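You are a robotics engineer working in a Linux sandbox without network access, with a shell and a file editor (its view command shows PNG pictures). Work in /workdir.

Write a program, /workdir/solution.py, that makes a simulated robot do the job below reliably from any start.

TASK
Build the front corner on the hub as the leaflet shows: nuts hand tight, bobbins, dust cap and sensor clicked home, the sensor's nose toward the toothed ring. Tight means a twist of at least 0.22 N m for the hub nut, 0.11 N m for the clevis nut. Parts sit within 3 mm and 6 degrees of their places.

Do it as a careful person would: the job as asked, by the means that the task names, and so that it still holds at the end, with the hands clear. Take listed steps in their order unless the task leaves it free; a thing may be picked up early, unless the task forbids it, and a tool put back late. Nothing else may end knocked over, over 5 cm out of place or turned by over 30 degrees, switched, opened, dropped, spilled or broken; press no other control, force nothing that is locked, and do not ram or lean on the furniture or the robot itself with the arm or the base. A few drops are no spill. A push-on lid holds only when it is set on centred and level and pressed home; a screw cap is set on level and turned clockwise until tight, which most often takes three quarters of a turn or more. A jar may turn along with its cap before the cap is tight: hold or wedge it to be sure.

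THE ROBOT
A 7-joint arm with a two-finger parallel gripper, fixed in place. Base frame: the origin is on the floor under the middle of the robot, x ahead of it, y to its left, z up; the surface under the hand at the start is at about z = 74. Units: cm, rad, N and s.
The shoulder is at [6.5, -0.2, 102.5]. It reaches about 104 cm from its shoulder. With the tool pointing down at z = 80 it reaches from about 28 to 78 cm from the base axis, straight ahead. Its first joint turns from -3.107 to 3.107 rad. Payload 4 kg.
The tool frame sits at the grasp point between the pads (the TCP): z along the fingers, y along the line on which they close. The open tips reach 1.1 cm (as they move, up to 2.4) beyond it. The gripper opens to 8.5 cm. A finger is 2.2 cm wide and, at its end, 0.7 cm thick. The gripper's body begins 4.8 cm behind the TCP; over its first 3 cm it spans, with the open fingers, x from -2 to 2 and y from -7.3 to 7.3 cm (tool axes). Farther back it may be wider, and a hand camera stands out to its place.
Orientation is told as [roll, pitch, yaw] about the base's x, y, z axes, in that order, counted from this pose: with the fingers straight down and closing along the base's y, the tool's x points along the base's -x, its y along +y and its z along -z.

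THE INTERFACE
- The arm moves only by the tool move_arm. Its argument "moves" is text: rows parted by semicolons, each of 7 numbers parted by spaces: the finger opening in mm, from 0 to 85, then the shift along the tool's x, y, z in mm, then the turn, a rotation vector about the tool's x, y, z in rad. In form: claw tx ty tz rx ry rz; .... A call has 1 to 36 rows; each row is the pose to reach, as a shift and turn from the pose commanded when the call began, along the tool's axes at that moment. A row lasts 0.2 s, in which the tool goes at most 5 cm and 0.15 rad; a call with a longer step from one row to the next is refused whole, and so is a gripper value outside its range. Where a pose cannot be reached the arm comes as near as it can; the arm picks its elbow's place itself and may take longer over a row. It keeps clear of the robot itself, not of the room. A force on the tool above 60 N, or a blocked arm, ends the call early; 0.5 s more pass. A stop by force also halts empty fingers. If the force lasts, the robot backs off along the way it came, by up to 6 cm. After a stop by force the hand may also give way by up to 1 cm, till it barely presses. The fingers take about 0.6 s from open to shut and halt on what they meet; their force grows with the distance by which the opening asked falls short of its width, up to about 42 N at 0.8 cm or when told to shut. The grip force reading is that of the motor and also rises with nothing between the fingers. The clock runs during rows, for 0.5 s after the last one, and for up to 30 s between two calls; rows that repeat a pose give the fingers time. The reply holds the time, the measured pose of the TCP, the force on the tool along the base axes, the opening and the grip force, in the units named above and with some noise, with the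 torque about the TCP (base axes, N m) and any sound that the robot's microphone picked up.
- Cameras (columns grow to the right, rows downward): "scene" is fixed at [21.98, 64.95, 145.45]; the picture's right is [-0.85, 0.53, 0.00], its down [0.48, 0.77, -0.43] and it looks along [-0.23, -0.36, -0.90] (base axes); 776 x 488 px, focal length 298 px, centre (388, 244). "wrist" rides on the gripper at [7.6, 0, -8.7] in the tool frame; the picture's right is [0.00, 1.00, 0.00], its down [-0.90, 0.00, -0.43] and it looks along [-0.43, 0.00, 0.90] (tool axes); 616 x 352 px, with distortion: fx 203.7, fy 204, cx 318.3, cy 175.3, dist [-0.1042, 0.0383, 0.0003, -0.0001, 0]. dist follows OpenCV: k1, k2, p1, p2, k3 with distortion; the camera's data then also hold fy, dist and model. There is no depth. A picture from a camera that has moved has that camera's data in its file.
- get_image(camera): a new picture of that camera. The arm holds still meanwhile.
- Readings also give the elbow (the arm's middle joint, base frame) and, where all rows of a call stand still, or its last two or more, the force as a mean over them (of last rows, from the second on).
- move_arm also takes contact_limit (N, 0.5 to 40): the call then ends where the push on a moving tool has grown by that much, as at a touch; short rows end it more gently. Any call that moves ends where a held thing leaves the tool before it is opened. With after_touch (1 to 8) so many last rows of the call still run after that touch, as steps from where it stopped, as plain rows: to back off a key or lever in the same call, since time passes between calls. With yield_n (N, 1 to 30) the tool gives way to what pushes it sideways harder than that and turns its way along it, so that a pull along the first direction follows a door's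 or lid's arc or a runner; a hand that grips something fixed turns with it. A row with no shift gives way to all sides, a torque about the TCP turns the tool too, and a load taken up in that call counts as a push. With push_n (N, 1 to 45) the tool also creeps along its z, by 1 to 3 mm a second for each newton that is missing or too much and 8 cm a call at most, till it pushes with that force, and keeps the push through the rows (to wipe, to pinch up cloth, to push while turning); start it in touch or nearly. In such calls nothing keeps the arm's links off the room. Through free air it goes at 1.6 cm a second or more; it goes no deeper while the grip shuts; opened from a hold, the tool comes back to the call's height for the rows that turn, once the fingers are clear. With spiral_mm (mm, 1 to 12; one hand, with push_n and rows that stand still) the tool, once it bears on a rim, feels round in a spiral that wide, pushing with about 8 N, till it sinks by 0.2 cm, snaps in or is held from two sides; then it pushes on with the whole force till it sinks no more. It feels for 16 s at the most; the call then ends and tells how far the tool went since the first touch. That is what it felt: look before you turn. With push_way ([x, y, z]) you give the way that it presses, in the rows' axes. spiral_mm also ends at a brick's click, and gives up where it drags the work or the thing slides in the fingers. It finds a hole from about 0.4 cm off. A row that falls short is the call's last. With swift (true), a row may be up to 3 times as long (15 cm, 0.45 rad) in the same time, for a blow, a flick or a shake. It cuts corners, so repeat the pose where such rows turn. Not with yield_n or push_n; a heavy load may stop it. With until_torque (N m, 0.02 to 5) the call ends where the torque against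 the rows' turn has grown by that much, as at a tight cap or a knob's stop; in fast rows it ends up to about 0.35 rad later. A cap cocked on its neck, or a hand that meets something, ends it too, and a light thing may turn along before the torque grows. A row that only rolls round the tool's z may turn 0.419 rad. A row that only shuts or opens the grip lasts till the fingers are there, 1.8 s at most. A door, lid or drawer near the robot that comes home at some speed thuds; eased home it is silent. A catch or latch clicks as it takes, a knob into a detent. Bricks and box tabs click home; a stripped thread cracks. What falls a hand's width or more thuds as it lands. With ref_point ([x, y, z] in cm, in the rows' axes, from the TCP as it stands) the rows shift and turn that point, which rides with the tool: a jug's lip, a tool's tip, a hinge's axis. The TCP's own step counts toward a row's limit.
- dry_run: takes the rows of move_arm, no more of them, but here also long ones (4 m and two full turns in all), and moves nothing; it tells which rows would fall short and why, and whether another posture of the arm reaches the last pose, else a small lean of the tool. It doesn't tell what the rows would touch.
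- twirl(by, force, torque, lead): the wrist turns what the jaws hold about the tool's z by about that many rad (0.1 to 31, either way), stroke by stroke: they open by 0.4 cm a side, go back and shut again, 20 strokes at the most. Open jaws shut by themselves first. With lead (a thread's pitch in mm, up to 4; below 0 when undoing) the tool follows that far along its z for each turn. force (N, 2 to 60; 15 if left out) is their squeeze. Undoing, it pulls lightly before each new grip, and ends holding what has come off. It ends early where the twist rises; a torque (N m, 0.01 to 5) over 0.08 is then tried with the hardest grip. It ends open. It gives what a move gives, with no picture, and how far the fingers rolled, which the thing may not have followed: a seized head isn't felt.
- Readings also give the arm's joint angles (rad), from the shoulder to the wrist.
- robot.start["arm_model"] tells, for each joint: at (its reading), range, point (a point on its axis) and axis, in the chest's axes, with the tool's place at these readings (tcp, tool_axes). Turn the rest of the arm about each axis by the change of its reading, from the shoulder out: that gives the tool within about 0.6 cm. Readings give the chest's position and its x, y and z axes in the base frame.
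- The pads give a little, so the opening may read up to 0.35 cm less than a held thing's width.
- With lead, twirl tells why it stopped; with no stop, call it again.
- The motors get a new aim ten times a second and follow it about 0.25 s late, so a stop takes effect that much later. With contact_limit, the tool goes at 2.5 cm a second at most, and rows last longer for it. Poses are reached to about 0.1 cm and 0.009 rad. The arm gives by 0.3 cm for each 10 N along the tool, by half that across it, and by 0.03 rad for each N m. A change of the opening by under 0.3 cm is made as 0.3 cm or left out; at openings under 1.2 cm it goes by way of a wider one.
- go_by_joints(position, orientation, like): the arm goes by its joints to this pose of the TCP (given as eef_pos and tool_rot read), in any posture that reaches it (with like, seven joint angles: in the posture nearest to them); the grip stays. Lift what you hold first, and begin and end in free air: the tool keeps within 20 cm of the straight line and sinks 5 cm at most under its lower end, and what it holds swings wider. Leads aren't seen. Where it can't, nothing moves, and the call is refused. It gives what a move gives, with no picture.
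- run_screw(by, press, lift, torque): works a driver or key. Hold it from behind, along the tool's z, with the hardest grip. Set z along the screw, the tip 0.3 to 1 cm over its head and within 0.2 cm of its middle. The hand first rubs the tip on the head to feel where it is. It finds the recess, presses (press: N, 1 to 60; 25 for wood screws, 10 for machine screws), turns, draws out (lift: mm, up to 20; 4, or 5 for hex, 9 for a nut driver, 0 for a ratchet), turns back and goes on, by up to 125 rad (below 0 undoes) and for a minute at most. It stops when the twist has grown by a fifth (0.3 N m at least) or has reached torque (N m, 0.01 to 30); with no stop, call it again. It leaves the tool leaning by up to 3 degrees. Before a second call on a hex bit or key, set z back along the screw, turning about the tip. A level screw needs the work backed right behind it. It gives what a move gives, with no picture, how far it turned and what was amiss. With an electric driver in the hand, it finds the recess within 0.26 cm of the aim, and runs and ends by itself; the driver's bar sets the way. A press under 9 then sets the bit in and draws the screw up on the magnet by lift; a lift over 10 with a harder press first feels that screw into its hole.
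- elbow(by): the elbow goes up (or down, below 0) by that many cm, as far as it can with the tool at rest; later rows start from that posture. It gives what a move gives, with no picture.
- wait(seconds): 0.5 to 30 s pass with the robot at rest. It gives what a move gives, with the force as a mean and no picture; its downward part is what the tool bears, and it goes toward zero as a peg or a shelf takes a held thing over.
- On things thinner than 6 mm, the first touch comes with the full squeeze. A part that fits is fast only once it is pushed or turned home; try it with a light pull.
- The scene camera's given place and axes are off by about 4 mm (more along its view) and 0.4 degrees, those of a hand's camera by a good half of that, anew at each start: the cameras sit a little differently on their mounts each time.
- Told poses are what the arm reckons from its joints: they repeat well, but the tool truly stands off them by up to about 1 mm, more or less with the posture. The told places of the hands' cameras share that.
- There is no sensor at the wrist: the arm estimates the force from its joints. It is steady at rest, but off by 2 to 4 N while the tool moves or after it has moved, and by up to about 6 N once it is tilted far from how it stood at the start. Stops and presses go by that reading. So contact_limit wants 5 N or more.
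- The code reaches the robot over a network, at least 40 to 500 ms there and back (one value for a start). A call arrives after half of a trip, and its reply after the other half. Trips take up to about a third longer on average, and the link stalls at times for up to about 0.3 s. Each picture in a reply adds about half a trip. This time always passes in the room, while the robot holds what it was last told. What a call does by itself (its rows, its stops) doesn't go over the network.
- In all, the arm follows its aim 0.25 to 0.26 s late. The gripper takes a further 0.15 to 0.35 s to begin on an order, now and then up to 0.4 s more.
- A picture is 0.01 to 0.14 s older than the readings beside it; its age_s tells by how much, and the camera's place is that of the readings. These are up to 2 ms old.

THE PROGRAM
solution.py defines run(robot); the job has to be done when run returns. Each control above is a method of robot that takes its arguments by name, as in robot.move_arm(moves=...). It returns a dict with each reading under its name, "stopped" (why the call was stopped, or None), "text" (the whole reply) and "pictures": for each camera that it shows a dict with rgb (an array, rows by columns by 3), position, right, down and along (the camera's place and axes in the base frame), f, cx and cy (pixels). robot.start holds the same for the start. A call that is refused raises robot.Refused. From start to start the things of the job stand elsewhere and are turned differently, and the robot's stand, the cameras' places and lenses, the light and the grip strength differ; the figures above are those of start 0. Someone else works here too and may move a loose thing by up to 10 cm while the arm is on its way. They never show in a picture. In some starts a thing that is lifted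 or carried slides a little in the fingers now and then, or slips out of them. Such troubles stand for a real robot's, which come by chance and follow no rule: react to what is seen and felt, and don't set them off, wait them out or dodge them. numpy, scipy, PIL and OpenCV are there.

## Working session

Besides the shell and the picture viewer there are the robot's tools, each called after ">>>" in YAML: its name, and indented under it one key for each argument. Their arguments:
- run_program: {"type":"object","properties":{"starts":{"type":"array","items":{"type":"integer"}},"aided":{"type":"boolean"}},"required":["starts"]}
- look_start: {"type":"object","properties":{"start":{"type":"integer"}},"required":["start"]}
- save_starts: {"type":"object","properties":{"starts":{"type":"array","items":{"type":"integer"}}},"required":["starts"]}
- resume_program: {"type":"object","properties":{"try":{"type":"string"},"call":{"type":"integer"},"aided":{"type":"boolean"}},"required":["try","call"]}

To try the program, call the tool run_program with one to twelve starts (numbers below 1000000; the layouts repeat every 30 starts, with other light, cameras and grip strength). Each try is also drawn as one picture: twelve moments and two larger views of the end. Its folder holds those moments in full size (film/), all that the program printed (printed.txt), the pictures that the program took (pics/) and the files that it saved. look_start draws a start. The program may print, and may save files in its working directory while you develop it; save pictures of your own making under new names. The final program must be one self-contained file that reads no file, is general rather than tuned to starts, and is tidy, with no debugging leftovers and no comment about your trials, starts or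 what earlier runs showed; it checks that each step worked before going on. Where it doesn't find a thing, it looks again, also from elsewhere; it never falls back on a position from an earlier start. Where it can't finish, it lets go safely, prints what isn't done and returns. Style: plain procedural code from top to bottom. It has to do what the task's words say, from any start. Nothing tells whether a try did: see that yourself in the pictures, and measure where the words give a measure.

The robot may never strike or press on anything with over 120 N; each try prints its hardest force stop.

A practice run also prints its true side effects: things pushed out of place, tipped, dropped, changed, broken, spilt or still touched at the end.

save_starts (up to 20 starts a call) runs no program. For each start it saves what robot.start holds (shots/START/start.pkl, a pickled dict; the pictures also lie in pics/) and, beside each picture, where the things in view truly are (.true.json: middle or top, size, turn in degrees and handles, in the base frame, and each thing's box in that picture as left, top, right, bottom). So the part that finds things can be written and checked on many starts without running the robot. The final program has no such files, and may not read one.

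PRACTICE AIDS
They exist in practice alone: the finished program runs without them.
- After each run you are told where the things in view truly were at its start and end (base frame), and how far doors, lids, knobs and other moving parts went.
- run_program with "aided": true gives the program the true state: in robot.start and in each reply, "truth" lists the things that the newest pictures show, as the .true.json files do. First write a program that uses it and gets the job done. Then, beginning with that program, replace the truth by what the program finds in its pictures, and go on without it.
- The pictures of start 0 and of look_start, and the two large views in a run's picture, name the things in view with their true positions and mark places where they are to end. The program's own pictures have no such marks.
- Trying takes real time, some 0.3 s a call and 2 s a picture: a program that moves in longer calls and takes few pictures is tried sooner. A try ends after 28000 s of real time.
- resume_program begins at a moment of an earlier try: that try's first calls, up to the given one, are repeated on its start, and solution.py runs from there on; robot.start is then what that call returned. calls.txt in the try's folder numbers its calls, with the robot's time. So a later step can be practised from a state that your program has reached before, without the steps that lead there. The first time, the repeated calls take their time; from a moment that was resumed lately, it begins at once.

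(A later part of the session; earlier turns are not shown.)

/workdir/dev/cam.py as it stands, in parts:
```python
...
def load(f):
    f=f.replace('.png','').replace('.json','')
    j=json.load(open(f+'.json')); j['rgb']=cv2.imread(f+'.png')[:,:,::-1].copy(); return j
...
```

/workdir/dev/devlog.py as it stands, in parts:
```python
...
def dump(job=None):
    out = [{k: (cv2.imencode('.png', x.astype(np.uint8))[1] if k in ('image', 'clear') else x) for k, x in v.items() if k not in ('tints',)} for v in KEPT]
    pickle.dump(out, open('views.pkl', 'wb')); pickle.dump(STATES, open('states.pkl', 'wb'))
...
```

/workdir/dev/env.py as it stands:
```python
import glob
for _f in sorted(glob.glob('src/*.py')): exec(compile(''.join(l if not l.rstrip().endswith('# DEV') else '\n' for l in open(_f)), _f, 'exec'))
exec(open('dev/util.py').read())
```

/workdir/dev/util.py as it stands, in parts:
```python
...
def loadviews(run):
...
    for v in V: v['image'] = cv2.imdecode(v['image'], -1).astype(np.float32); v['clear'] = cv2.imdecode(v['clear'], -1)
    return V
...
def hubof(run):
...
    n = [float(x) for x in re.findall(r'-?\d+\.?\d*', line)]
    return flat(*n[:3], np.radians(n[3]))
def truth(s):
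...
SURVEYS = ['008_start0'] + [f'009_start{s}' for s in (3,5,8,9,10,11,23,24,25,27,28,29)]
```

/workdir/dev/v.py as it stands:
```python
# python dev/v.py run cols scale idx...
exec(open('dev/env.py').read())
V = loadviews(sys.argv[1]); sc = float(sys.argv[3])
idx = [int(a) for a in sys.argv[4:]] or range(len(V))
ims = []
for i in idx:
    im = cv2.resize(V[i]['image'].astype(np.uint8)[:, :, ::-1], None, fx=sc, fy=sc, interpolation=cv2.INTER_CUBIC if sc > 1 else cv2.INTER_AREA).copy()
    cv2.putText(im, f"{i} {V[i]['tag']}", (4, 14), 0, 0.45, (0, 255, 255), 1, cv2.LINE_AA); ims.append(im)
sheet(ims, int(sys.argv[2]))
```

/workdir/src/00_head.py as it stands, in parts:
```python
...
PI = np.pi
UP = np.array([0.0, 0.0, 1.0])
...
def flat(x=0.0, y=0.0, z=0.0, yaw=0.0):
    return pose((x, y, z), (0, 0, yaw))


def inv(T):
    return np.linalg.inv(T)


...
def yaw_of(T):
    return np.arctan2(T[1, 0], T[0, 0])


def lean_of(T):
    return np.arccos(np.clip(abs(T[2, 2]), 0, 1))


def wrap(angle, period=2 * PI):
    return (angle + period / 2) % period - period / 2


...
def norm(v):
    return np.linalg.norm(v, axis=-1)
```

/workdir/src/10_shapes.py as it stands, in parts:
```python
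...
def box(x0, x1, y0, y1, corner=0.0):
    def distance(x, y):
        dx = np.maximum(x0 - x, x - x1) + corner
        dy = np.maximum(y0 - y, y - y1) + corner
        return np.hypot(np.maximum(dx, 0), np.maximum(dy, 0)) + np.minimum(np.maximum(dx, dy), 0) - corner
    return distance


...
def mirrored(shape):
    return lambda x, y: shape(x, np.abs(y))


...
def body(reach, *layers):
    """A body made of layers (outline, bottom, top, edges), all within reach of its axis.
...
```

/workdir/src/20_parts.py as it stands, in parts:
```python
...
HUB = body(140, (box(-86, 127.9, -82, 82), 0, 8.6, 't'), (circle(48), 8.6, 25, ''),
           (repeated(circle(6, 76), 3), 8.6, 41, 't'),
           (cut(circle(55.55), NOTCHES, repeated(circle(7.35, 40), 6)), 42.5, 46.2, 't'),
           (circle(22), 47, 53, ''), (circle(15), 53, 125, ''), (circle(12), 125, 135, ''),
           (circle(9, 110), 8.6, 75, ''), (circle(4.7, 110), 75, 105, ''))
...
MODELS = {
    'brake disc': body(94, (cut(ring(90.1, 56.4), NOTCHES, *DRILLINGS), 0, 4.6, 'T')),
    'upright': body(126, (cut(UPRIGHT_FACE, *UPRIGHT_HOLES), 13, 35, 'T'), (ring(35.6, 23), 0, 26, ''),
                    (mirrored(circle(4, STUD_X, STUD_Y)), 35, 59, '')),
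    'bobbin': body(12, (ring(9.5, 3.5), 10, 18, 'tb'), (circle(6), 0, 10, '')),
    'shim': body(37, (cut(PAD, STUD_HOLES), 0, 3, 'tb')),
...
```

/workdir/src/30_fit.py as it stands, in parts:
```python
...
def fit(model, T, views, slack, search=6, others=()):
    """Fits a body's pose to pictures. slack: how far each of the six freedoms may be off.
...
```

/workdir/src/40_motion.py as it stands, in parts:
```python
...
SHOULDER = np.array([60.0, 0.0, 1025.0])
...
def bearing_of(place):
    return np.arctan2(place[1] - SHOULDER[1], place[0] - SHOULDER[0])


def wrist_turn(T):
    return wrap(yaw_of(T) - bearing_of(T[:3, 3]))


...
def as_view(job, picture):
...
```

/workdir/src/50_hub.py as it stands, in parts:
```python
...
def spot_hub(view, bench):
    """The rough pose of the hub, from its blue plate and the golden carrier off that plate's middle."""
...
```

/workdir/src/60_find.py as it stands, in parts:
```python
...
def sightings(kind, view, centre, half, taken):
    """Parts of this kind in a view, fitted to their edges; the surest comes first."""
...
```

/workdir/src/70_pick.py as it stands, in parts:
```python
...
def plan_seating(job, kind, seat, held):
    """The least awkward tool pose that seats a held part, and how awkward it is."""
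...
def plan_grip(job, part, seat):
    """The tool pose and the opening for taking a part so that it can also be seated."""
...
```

```bash
cd /workdir && ./L | grep -vE "move<take|miss|move<travel" | cut -c1-250
```

```text
runs/026_start0
  #327 t=670 restore p=-82.2,23.2,155.8 w=0.73 F=-1.4,1.3,4.3 M=-0.23,0.06,0.18 o=0.0 g=30 q3=-0.4 
RES fit clevis nut 0.0 [-80.84  22.28 127.96   0.     0.     3.14]
  #329 t=672 set_claw p=-80.7,23.4,155.5 w=0.74 F=0.9,1.5,4.5 M=-0.40,0.18,0.02 o=21.9 g=0 q3=-0.4 
RES fit clevis nut 0.34 [-80.39  22.92 128.22  -0.    -0.    -2.75]
  #331 t=673 move<settle p=-80.8,23.3,155.1 w=0.74 F=-0.5,0.1,18.1 M=-0.56,0.25,-0.02 o=22.8 g=2 q3=-0.4 
  #332 t=675 move<settle p=-81.1,23.1,155.1 w=0.73 F=-1.3,-2.4,30.4 M=-0.43,0.23,-0.06 o=20.4 g=4 q3=-0.4 
  #333 t=676 move<settle p=-81.3,23.2,155.0 w=0.74 F=-0.9,-4.9,44.1 M=-0.54,0.23,-0.18 o=20.7 g=6 q3=-0.4 
  #334 t=678  p=-77.0,20.1,156.0 w=0.74 F=-1.0,-0.4,-0.6 M=-0.17,-0.04,0.10 o=0.0 g=33 q3=-0.4 fingers rolled: 0.0 | strokes: 0 | stopped: the grip shut on nothing
RES fit clevis nut 0.0 [-80.39  22.92 126.22  -0.    -0.    -2.75]
0.3
  #336 t=680  p=-77.2,20.3,156.0 w=0.74 F=-0.6,-0.1,-0.5 M=-0.16,-0.06,0.11 o=0.0 g=34 q3=-0.4 fingers rolled: 0.0 | strokes: 0 | stopped: the jaws are shut, and hold nothing
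RES fit clevis nut 0.0 [-80.39  22.92 124.22  -0.    -0.    -2.75]
0.4
  #338 t=682  p=-77.2,20.3,156.1 w=0.74 F=-0.7,-0.1,-0.4 M=-0.16,-0.07,0.10 o=0.0 g=34 q3=-0.4 fingers rolled: 0.0 | strokes: 0 | stopped: the jaws are shut, and hold nothing
RES fit clevis nut 0.0 [-80.39  22.92 122.22  -0.    -0.    -2.75]
0.5
  #340 t=684  p=-77.2,20.2,156.1 w=0.74 F=-0.8,-0.1,-0.3 M=-0.16,-0.06,0.11 o=0.0 g=34 q3=-0.4 fingers rolled: 0.0 | strokes: 0 | stopped: the jaws are shut, and hold nothing
RES fit clevis nut 0.0 [-80.39  22.92 120.22  -0.    -0.    -2.75]
0.7
  #342 t=686  p=-77.3,20.3,156.1 w=0.74 F=-0.9,-0.1,-0.2 M=-0.16,-0.06,0.11 o=0.0 g=34 q3=-0.4 fingers rolled: 0.0 | strokes: 0 | stopped: the jaws are shut, and hold nothing
RES fit clevis nut 0.0 [-80.39  22.92 118.22  -0.    -0.    -2.75]
  #344 t=687  p=-77.2,20.1,185.8 w=0.74 F=-0.9,-0.2,-0.6 M=-0.04,-0.01,0.12 o=0.0 g=34 q3=-0.4 
== before clevis nut0: resume at call 344
    close clevis nut [(0.92, array([-0.05,  0.03, -0.13, -0.  , -0.  ,  0.24])), (0.81, array([-18.22,  65.06,  -0.02,  -0.  ,   0.  ,   0.72]))]
  #350 t=700 set_claw<take p=381.6,-55.9,26.6 w=-0.20 F=-0.2,0.8,0.4 M=-0.23,0.18,0.07 o=14.1 g=42 q3=-0.0 
    held clevis nut 0.96 [-0.16 -0.07 -0.31  2.27 -9.43  6.86] [-0.37 -0.07 26.51]
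  #355 t=709 move<settle p=-80.9,-22.3,158.5 w=0.73 F=-1.1,-3.4,10.0 M=-0.09,-0.02,0.09 o=14.1 g=42 q3=-0.5 
  #356 t=710 move<settle p=-82.2,-21.6,156.2 w=0.73 F=-0.9,-5.7,19.8 M=-0.16,0.06,0.04 o=14.1 g=42 q3=-0.5 
  #357 t=712 move<settle p=-82.1,-21.4,155.9 w=0.73 F=-2.5,-5.7,26.9 M=-0.19,0.04,-0.06 o=14.1 g=42 q3=-0.5 
== over clevis nut1: resume at call 357
  #358 t=713 lower<put p=-82.3,-20.5,156.1 w=0.73 F=-0.8,-1.8,1.4 M=-0.02,-0.01,0.09 o=14.1 g=42 q3=-0.5 stopped in row 2: touch
RES clevis nut stopped with part at [-82.25 -20.32 129.6 ]
RES fit clevis nut 1.0 [-82.36 -20.17 132.59   0.    -0.01   3.13]
  #360 t=714 set_claw p=-82.3,-20.5,155.7 w=0.73 F=-0.6,-1.0,1.2 M=-0.07,0.03,0.11 o=21.9 g=1 q3=-0.5 
RES fit clevis nut 1.0 [-82.18 -19.97 132.52  -0.     0.01  -3.14]
  #362 t=716 move<settle p=-82.2,-20.0,155.5 w=0.73 F=-1.7,-3.0,15.9 M=-0.28,0.00,0.05 o=22.5 g=2 q3=-0.5 
  #363 t=717 move<settle p=-82.4,-20.4,155.5 w=0.73 F=-3.3,-4.2,30.9 M=-0.28,0.06,-0.00 o=21.3 g=11 q3=-0.5 
  #364 t=719 move<settle p=-82.6,-20.4,155.3 w=0.73 F=-4.9,-4.7,45.5 M=-0.39,-0.02,0.06 o=21.3 g=10 q3=-0.5 
  #365 t=742  p=-79.0,-24.9,153.3 w=-0.32 F=-0.2,0.1,-1.1 M=-0.14,0.04,0.08 o=0.0 g=34 q3=-0.1 fingers rolled: 4.189 | strokes: 2 | stopped: the grip shut on nothing
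RES fit clevis nut 0.0 [-82.18 -19.97 130.52  -0.     0.01  -3.14]
  #367 t=743  p=-79.1,-25.0,183.8 w=-0.32 F=-0.8,1.1,-0.9 M=-0.37,-0.11,0.15 o=0.0 g=34 q3=-0.1 
```

```bash
cd /workdir; cat dev/util.py | head -60; python3 - <<'E'
import sys; sys.argv=['']
exec(open('dev/env.py').read())
V = loadviews('010')
print([(i,v['tag']) for i,v in enumerate(V)])
E
python3 dev/v.py 010 2 1.3 10 11
```

```text
import pickle, sys, glob
np.set_printoptions(suppress=True, linewidth=200, precision=2)
NOM = np.eye(4); _s, _c = 0.43077, 0.90246
NOM[:3, :3] = np.array([[0, 1, 0], [-_c, 0, -_s], [-_s, 0, _c]]).T; NOM[:3, 3] = (75.8, 0, -86.5)
def mkview(p, mount=None, off=0):
    T = np.eye(4); T[:3, :3] = Rotation.from_matrix(np.c_[p['right'], p['down'], p['along']]).as_matrix(); T[:3, 3] = np.array(p['position']) * 10 - off
    v = dict(told=T, tool=T @ inv(NOM), camera=T if mount is None else T @ mount, image=p['rgb'].astype(np.float32), focal=np.array([p['f'], p['fy']]), centre=np.array([p['cx'], p['cy']]), dist=np.array(p['dist']), tag=p.get('tag'), opening=p['width'] * 10)
    v['clear'] = clear_of_hand(v, p['width'] * 10)
    return v
def overlay(v, items, sc=3, size=None, others=()):
    px = [project(v, apply(T, m['points'][showing(m, T, v, others)])) for m, T in items]
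    allp = np.vstack(px) if px and sum(map(len, px)) else np.array([[318., 175]])
    c = (allp.min(0) + allp.max(0)) / 2
    if size is None: size = ((allp.max(0) - allp.min(0) + 20) * sc).astype(int)
    if sc is None: sc = min(6, min(np.array(size) / (allp.max(0) - allp.min(0) + 24)))
    M = np.array([[sc, 0, size[0] / 2 - c[0] * sc], [0, sc, size[1] / 2 - c[1] * sc]])
    im = cv2.warpAffine(np.clip(v['image'], 0, 255).astype(np.uint8)[:, :, ::-1].copy(), M, tuple(int(s) for s in size), flags=cv2.INTER_CUBIC)
    for k, q in enumerate(px):
        for u in q: cv2.circle(im, tuple(np.rint((u * sc + M[:, 2]) * 16).astype(int)), 10, ((0, 255, 0), (255, 255, 0), (255, 0, 255))[k % 3], -1, cv2.LINE_AA, 4)
    return im
def sheet(ims, cols, f='view/a.jpg'):
    h = max(i.shape[0] for i in ims); w = max(i.shape[1] for i in ims)
    ims = [cv2.copyMakeBorder(i, 0, h - i.shape[0], 0, w - i.shape[1], 0) for i in ims]
    while len(ims) % cols: ims.append(ims[0] * 0)
    cv2.imwrite(f, np.vstack([np.hstack(ims[i:i + cols]) for i in range(0, len(ims), cols)]), [1, 92])
def loadviews(run):
    V = pickle.load(open(rundir(run) + '/views.pkl', 'rb'))
    for v in V: v['image'] = cv2.imdecode(v['image'], -1).astype(np.float32); v['clear'] = cv2.imdecode(v['clear'], -1)
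    return V
def dbg(*a): print(*a)
import re, json
KIND = {'floating brake disc': 'brake disc', 'seal ring': 'seal ring', 'wheel bearing': 'bearing', 'bearing spacer': 'spacer', 'front upright': 'upright', 'toothed speed ring': 'toothed ring', 'camber shim': 'shim', 'ball joint clevis': 'clevis', 'drive bobbin': 'bobbin', 'hub nut': 'hub nut', 'dust cap': 'dust cap', 'speed sensor': 'sensor', 'clevis nut': 'clevis nut'}
def hubof(run):
    line = [l for l in open(rundir(run) + '/log.txt') if l.startswith('hub')][0]
    n = [float(x) for x in re.findall(r'-?\d+\.?\d*', line)]
    return flat(*n[:3], np.radians(n[3]))
def truth(s):
    out = {}
    for f in glob.glob(f'shots/{s % 30}/pics/*.true.json'):
        for t in json.load(open(f))['things']:
            out[(t['name'], tuple(t['centre']))] = t
    res = []
    for t in out.values():
        k = KIND.get(t['name'], t['name'])
        res.append((k, flat(t['centre'][0] * 10, t['centre'][1] * 10, t['foot_top_z'][0] * 10, np.radians(t['yaw'])) @ flat({'upright': -13, 'clevis': 15.4, 'sensor': 3.3}.get(k, 0))))
    return res

def rundir(run):
    return (glob.glob(f'runs/{run}') or sorted(glob.glob(f'runs/{run}*')))[-1]
SURVEYS = ['008_start0'] + [f'009_start{s}' for s in (3,5,8,9,10,11,23,24,25,27,28,29)]
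[(0, 'find_hub<calibrate'), (1, 'calibrate<begin'), (2, 'calibrate<begin'), (3, 'calibrate<begin'), (4, 'calibrate<begin'), (5, 'survey<begin'), (6, 'survey<begin'), (7, 'survey<begin'), (8, 'survey<begin'), (9, 'survey<begin'), (10, 'survey<begin'), (11, 'look_closely<take'), (12, 'take')]
```

View /workdir/view/a.jpg

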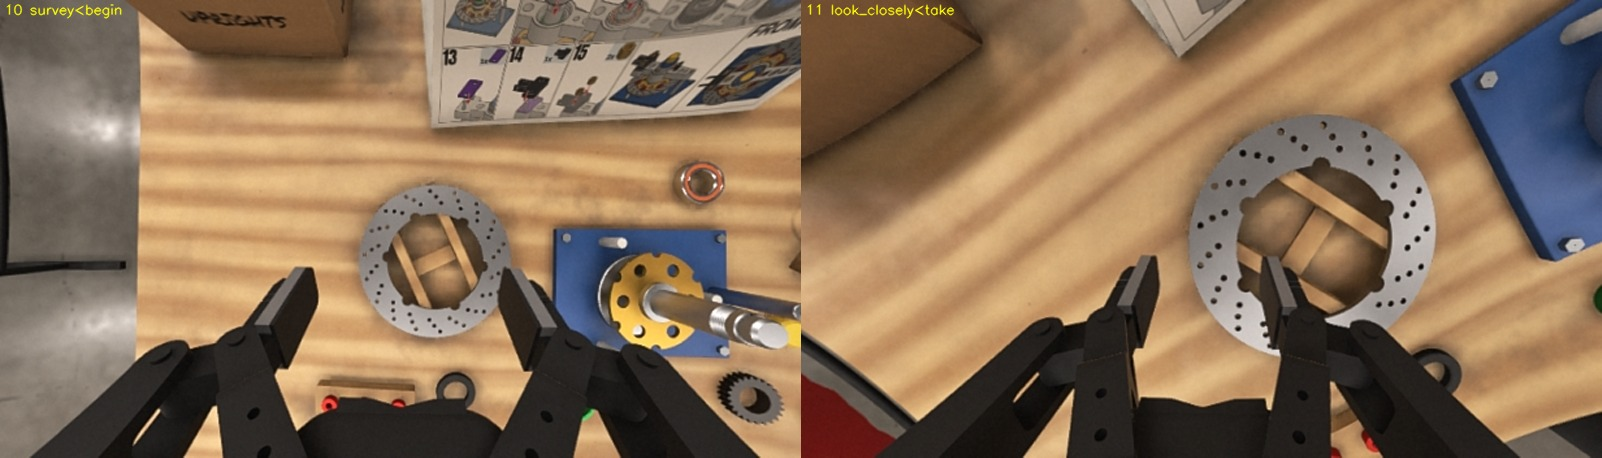

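```bash
cd /workdir && cat > dev/t9.py <<'E'
exec(open('dev/env.py').read())
K = 'brake disc'
V = loadviews('010'); v = V[11]; D = v['fits'][0][1]
res = []
for a in np.arange(20, 26, 1.):
    for b in np.arange(30, 38, 1.):
        m = body(100, (mirrored(box(-60, 60, a, b)), -16, 0, 'T'))
        res += [(round(fit(m, D @ flat(yaw=PI / 2 + k * PI / 3), [v], (1, 1, 0, 0, 0, .02), 2.5, [(MODELS[K], D)])[1], 2), a, b, k) for k in range(3)]
print(np.array(sorted(res)[::-1][:8]))
RAILS = body(100, (mirrored(box(-95, 95, 22, 34)), -16, 0, 'T'))
for run in SURVEYS:
    V = loadviews(run); s = int(run.split('start')[1]); H = hubof(run)
    T0 = [T for k, T in truth(s) if k == K]
    if not T0: continue
    T0 = T0[0]; v = min(V[5:], key=lambda v: norm((v['camera'] - T0)[:2, 3]))
    f = sightings(K, v, T0[:3, 3] * (1, 1, 0) + (H[2, 3] + 16) * UP, 60, [])
    D = f[0][1]
    q = [fit(RAILS, D @ flat(yaw=PI / 2 + k * PI / 3), [v], (1, 1, 0, 0, 0, .02), 2.5, [(MODELS[K], D)])[1] for k in range(3)]
    print(s, round(f[0][0], 2), np.array(q), round(np.degrees(wrap(yaw_of(D) + np.argmax(q) * PI / 3 - yaw_of(T0), PI))))
E
python3 dev/t9.py
```

```text
[[ 0.78 25.   37.    2.  ]
 [ 0.78 25.   36.    2.  ]
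 [ 0.68 24.   36.    2.  ]
 [ 0.68 24.   35.    2.  ]
 [ 0.54 22.   36.    2.  ]
 [ 0.54 22.   35.    2.  ]
 [ 0.52 23.   37.    2.  ]
 [ 0.49 24.   37.    2.  ]]
0 0.92 [0.21 0.18 0.21] 0
3 0.9 [0.2  0.23 0.54] 0
5 0.92 [0.21 0.21 0.58] 0
8 0.92 [0.23 0.16 0.19] 61
9 0.9 [0.24 0.53 0.23] 0
10 0.88 [0.18 0.15 0.45] 0
11 0.95 [0.2  0.21 0.54] 0
23 0.92 [0.17 0.29 0.22] 0
24 0.93 [0.1  0.14 0.51] 0
25 0.87 [0.17 0.47 0.19] 0
27 0.93 [0.16 0.29 0.16] 0
28 0.94 [0.16 0.16 0.53] 0
29 0.93 [0.14 0.47 0.1 ] 0
```

```bash
cd /workdir && sed -i 's/np.arange(20, 26, 1.)/np.arange(24, 28, .5)/; s/np.arange(30, 38, 1.)/np.arange(34.5, 38.5, .5)/; s/box(-95, 95, 22, 34)/box(-95, 95, 26, 36)/' dev/t9.py && python3 dev/t9.py
```

```text
[[ 1.   26.5  37.5   2.  ]
 [ 0.99 26.   38.    2.  ]
 [ 0.99 26.   37.5   2.  ]
 [ 0.98 26.5  38.    2.  ]
 [ 0.94 26.   37.    2.  ]
 [ 0.93 26.5  37.    2.  ]
 [ 0.82 27.   38.    2.  ]
 [ 0.81 25.5  37.5   2.  ]]
0 0.92 [0.21 0.19 0.54] 0
3 0.9 [0.22 0.22 0.55] 0
5 0.92 [0.17 0.19 0.48] 0
8 0.92 [0.18 0.21 0.47] 1
9 0.9 [0.2  0.5  0.26] 0
10 0.88 [0.17 0.19 0.52] 0
11 0.95 [0.24 0.23 0.53] 0
23 0.92 [0.16 0.48 0.22] 0
24 0.93 [0.1  0.13 0.49] 0
25 0.87 [0.15 0.54 0.17] 0
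27 0.93 [0.25 0.5  0.17] 0
28 0.94 [0.16 0.18 0.5 ] 0
29 0.93 [0.15 0.51 0.09] 0
```

```bash
cd /workdir; cat > dev/t10.py <<'E'
exec(open('dev/env.py').read())
import os
if not os.path.exists('dev/hubs.pkl'):
    hubs = {}
    for s in range(30):
        st = pickle.load(open(f'shots/{s}/start.pkl', 'rb')); job = dict(opening=85, effects=None)
        hs = [spot_hub(as_view(job, p), 740.) for p in st['pictures'].values()]
        hubs[s] = ([h for h in hs if h is not None] + [None])[0]
    pickle.dump(hubs, open('dev/hubs.pkl', 'wb'))
hubs = pickle.load(open('dev/hubs.pkl', 'rb'))
SE = {'brake disc': flat(z=42), 'upright': flat(z=62), 'bearing': flat(z=88), 'sensor': flat(45, 0, 85), 'shim': flat(-80, 0, 97), 'clevis': flat(-80, 0, 100), 'bobbin': flat(0, 56, 37), 'clevis nut': flat(-80, 22, 118)}
for s in range(30):
    H = hubs[s]
    if H is None: print(s, 'no hub'); continue
    th = [(k, T) for k, T in truth(s) if k in MODELS]
    job = dict(hub=H, fixtures=[(HUB, H)], rests=[], loose=[dict(kind=k, pose=T) for k, T in th]); out = []
    for p in job['loose']:
        d = norm(p['pose'][:2, 3] - SHOULDER[:2])
        try:
            seat = H @ SE.get(p['kind'], flat(z=100)); tool, o = plan_grip(job, p, seat)
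            c, t2 = plan_seating(job, p['kind'], seat, inv(tool) @ p['pose'])
            if lean_of(tool) > 0.02 or c > 10: out.append(f"{p['kind']} d={d:.0f} tilt={lean_of(tool):.2f} w={wrist_turn(tool):.1f} seat={c:.0f}")
        except Setback: out.append(f"{p['kind']} d={d:.0f} rel={np.degrees(wrap(yaw_of(p['pose']) - bearing_of(p['pose'][:3,3]))):.0f} UNREACHABLE")
    print(s, H[:2, 3].round(), round(np.degrees(yaw_of(H))), '; '.join(out))
E
python3 dev/t10.py
```

```text
0 [379. 453.] -44 brake disc d=675 tilt=0.00 w=-0.2 seat=58; upright d=771 tilt=0.27 w=0.8 seat=2
1 [467. 406.] -45 brake disc d=707 tilt=0.06 w=-0.3 seat=55; upright d=745 tilt=0.12 w=-0.5 seat=1
2 [364. 513.] -45 brake disc d=761 tilt=0.42 w=-0.7 seat=50
3 [362. 377.] -45 brake disc d=639 tilt=0.00 w=0.2 seat=58
4 [449. 374.] -46 brake disc d=584 tilt=0.00 w=-0.5 seat=58; upright d=729 tilt=0.06 w=-0.7 seat=2
5 [404. 415.] -45 brake disc d=692 tilt=0.06 w=-0.6 seat=55; upright d=730 tilt=0.06 w=-0.6 seat=2
6 [514. 378.] -44 brake disc d=695 tilt=0.06 w=-0.6 seat=55; upright d=761 tilt=0.15 w=-0.3 seat=3; shim d=732 tilt=0.06 w=0.3 seat=1
7 [332. 485.] -45 brake disc d=738 tilt=0.09 w=-0.1 seat=55
8 [409. 479.] -45 brake disc d=749 tilt=0.00 w=0.6 seat=58; upright d=851 tilt=0.45 w=-0.2 seat=3; bearing d=743 tilt=0.09 w=0.1 seat=1
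9 [524.  54.] -90 brake disc d=607 tilt=0.00 w=0.3 seat=58
10 [474. 499.] -45 brake disc d=756 tilt=0.42 w=-0.8 seat=50; upright d=794 tilt=0.45 w=-0.9 seat=104; bearing d=811 tilt=0.30 w=-0.1 seat=2
11 [503. 428.] -45 brake disc d=758 tilt=0.39 w=-0.7 seat=50; upright d=868 tilt=0.51 w=0.1 seat=3
12 [405. 416.] -45 brake disc d=672 tilt=0.00 w=-0.2 seat=58
13 [371. 454.] -45 brake disc d=710 tilt=0.15 w=-0.6 seat=56
14 [402. 342.] -45 brake disc d=607 tilt=0.00 w=-0.5 seat=58; upright d=733 tilt=0.06 w=-0.4 seat=1
15 [329. 479.] -45 brake disc d=745 tilt=0.45 w=-0.9 seat=49
16 [305. 444.] -45 brake disc d=683 tilt=0.09 w=-0.8 seat=55
17 [368. 378.] -45 brake disc d=571 tilt=0.00 w=-0.3 seat=58; upright d=718 tilt=0.03 w=-0.2 seat=1
18 [367. 372.] -45 brake disc d=636 tilt=0.00 w=0.5 seat=58
19 [353. 430.] -44 brake disc d=728 tilt=0.00 w=0.4 seat=58
20 [373. 373.] -45 brake disc d=637 tilt=0.00 w=0.3 seat=58
21 [445. 458.] -45 brake disc d=724 tilt=0.06 w=-0.1 seat=55; bearing d=734 tilt=0.06 w=0.1 seat=0
22 [406. 412.] -45 brake disc d=678 tilt=0.00 w=-0.4 seat=58
23 [532.  51.] -90 brake disc d=642 tilt=0.00 w=0.3 seat=58
24 [409. 489.] -45 brake disc d=747 tilt=0.03 w=0.3 seat=56; bearing d=740 tilt=0.09 w=-0.1 seat=1; spacer d=724 tilt=0.03 w=0.0 seat=3; upright d=790 tilt=0.24 w=-0.0 seat=2; clevis d=724 tilt=0.03 w=0.0 seat=1
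25 [517.  53.] -90 brake disc d=614 tilt=0.00 w=0.3 seat=58; upright d=728 tilt=0.06 w=-0.8 seat=2
26 [410. 397.] -45 brake disc d=673 tilt=0.06 w=-0.9 seat=55
27 [633.  12.] -90 brake disc d=673 tilt=0.00 w=-0.4 seat=58; upright d=788 tilt=0.24 w=-0.1 seat=3
28 [475. 414.] -45 brake disc d=694 tilt=0.03 w=-0.4 seat=56; upright d=765 tilt=0.36 w=1.0 seat=4
29 [676. 108.] -90 brake disc d=775 tilt=0.09 w=0.5 seat=55; upright d=756 tilt=0.24 w=-1.0 seat=3; bearing d=827 tilt=0.36 w=0.0 seat=2
```

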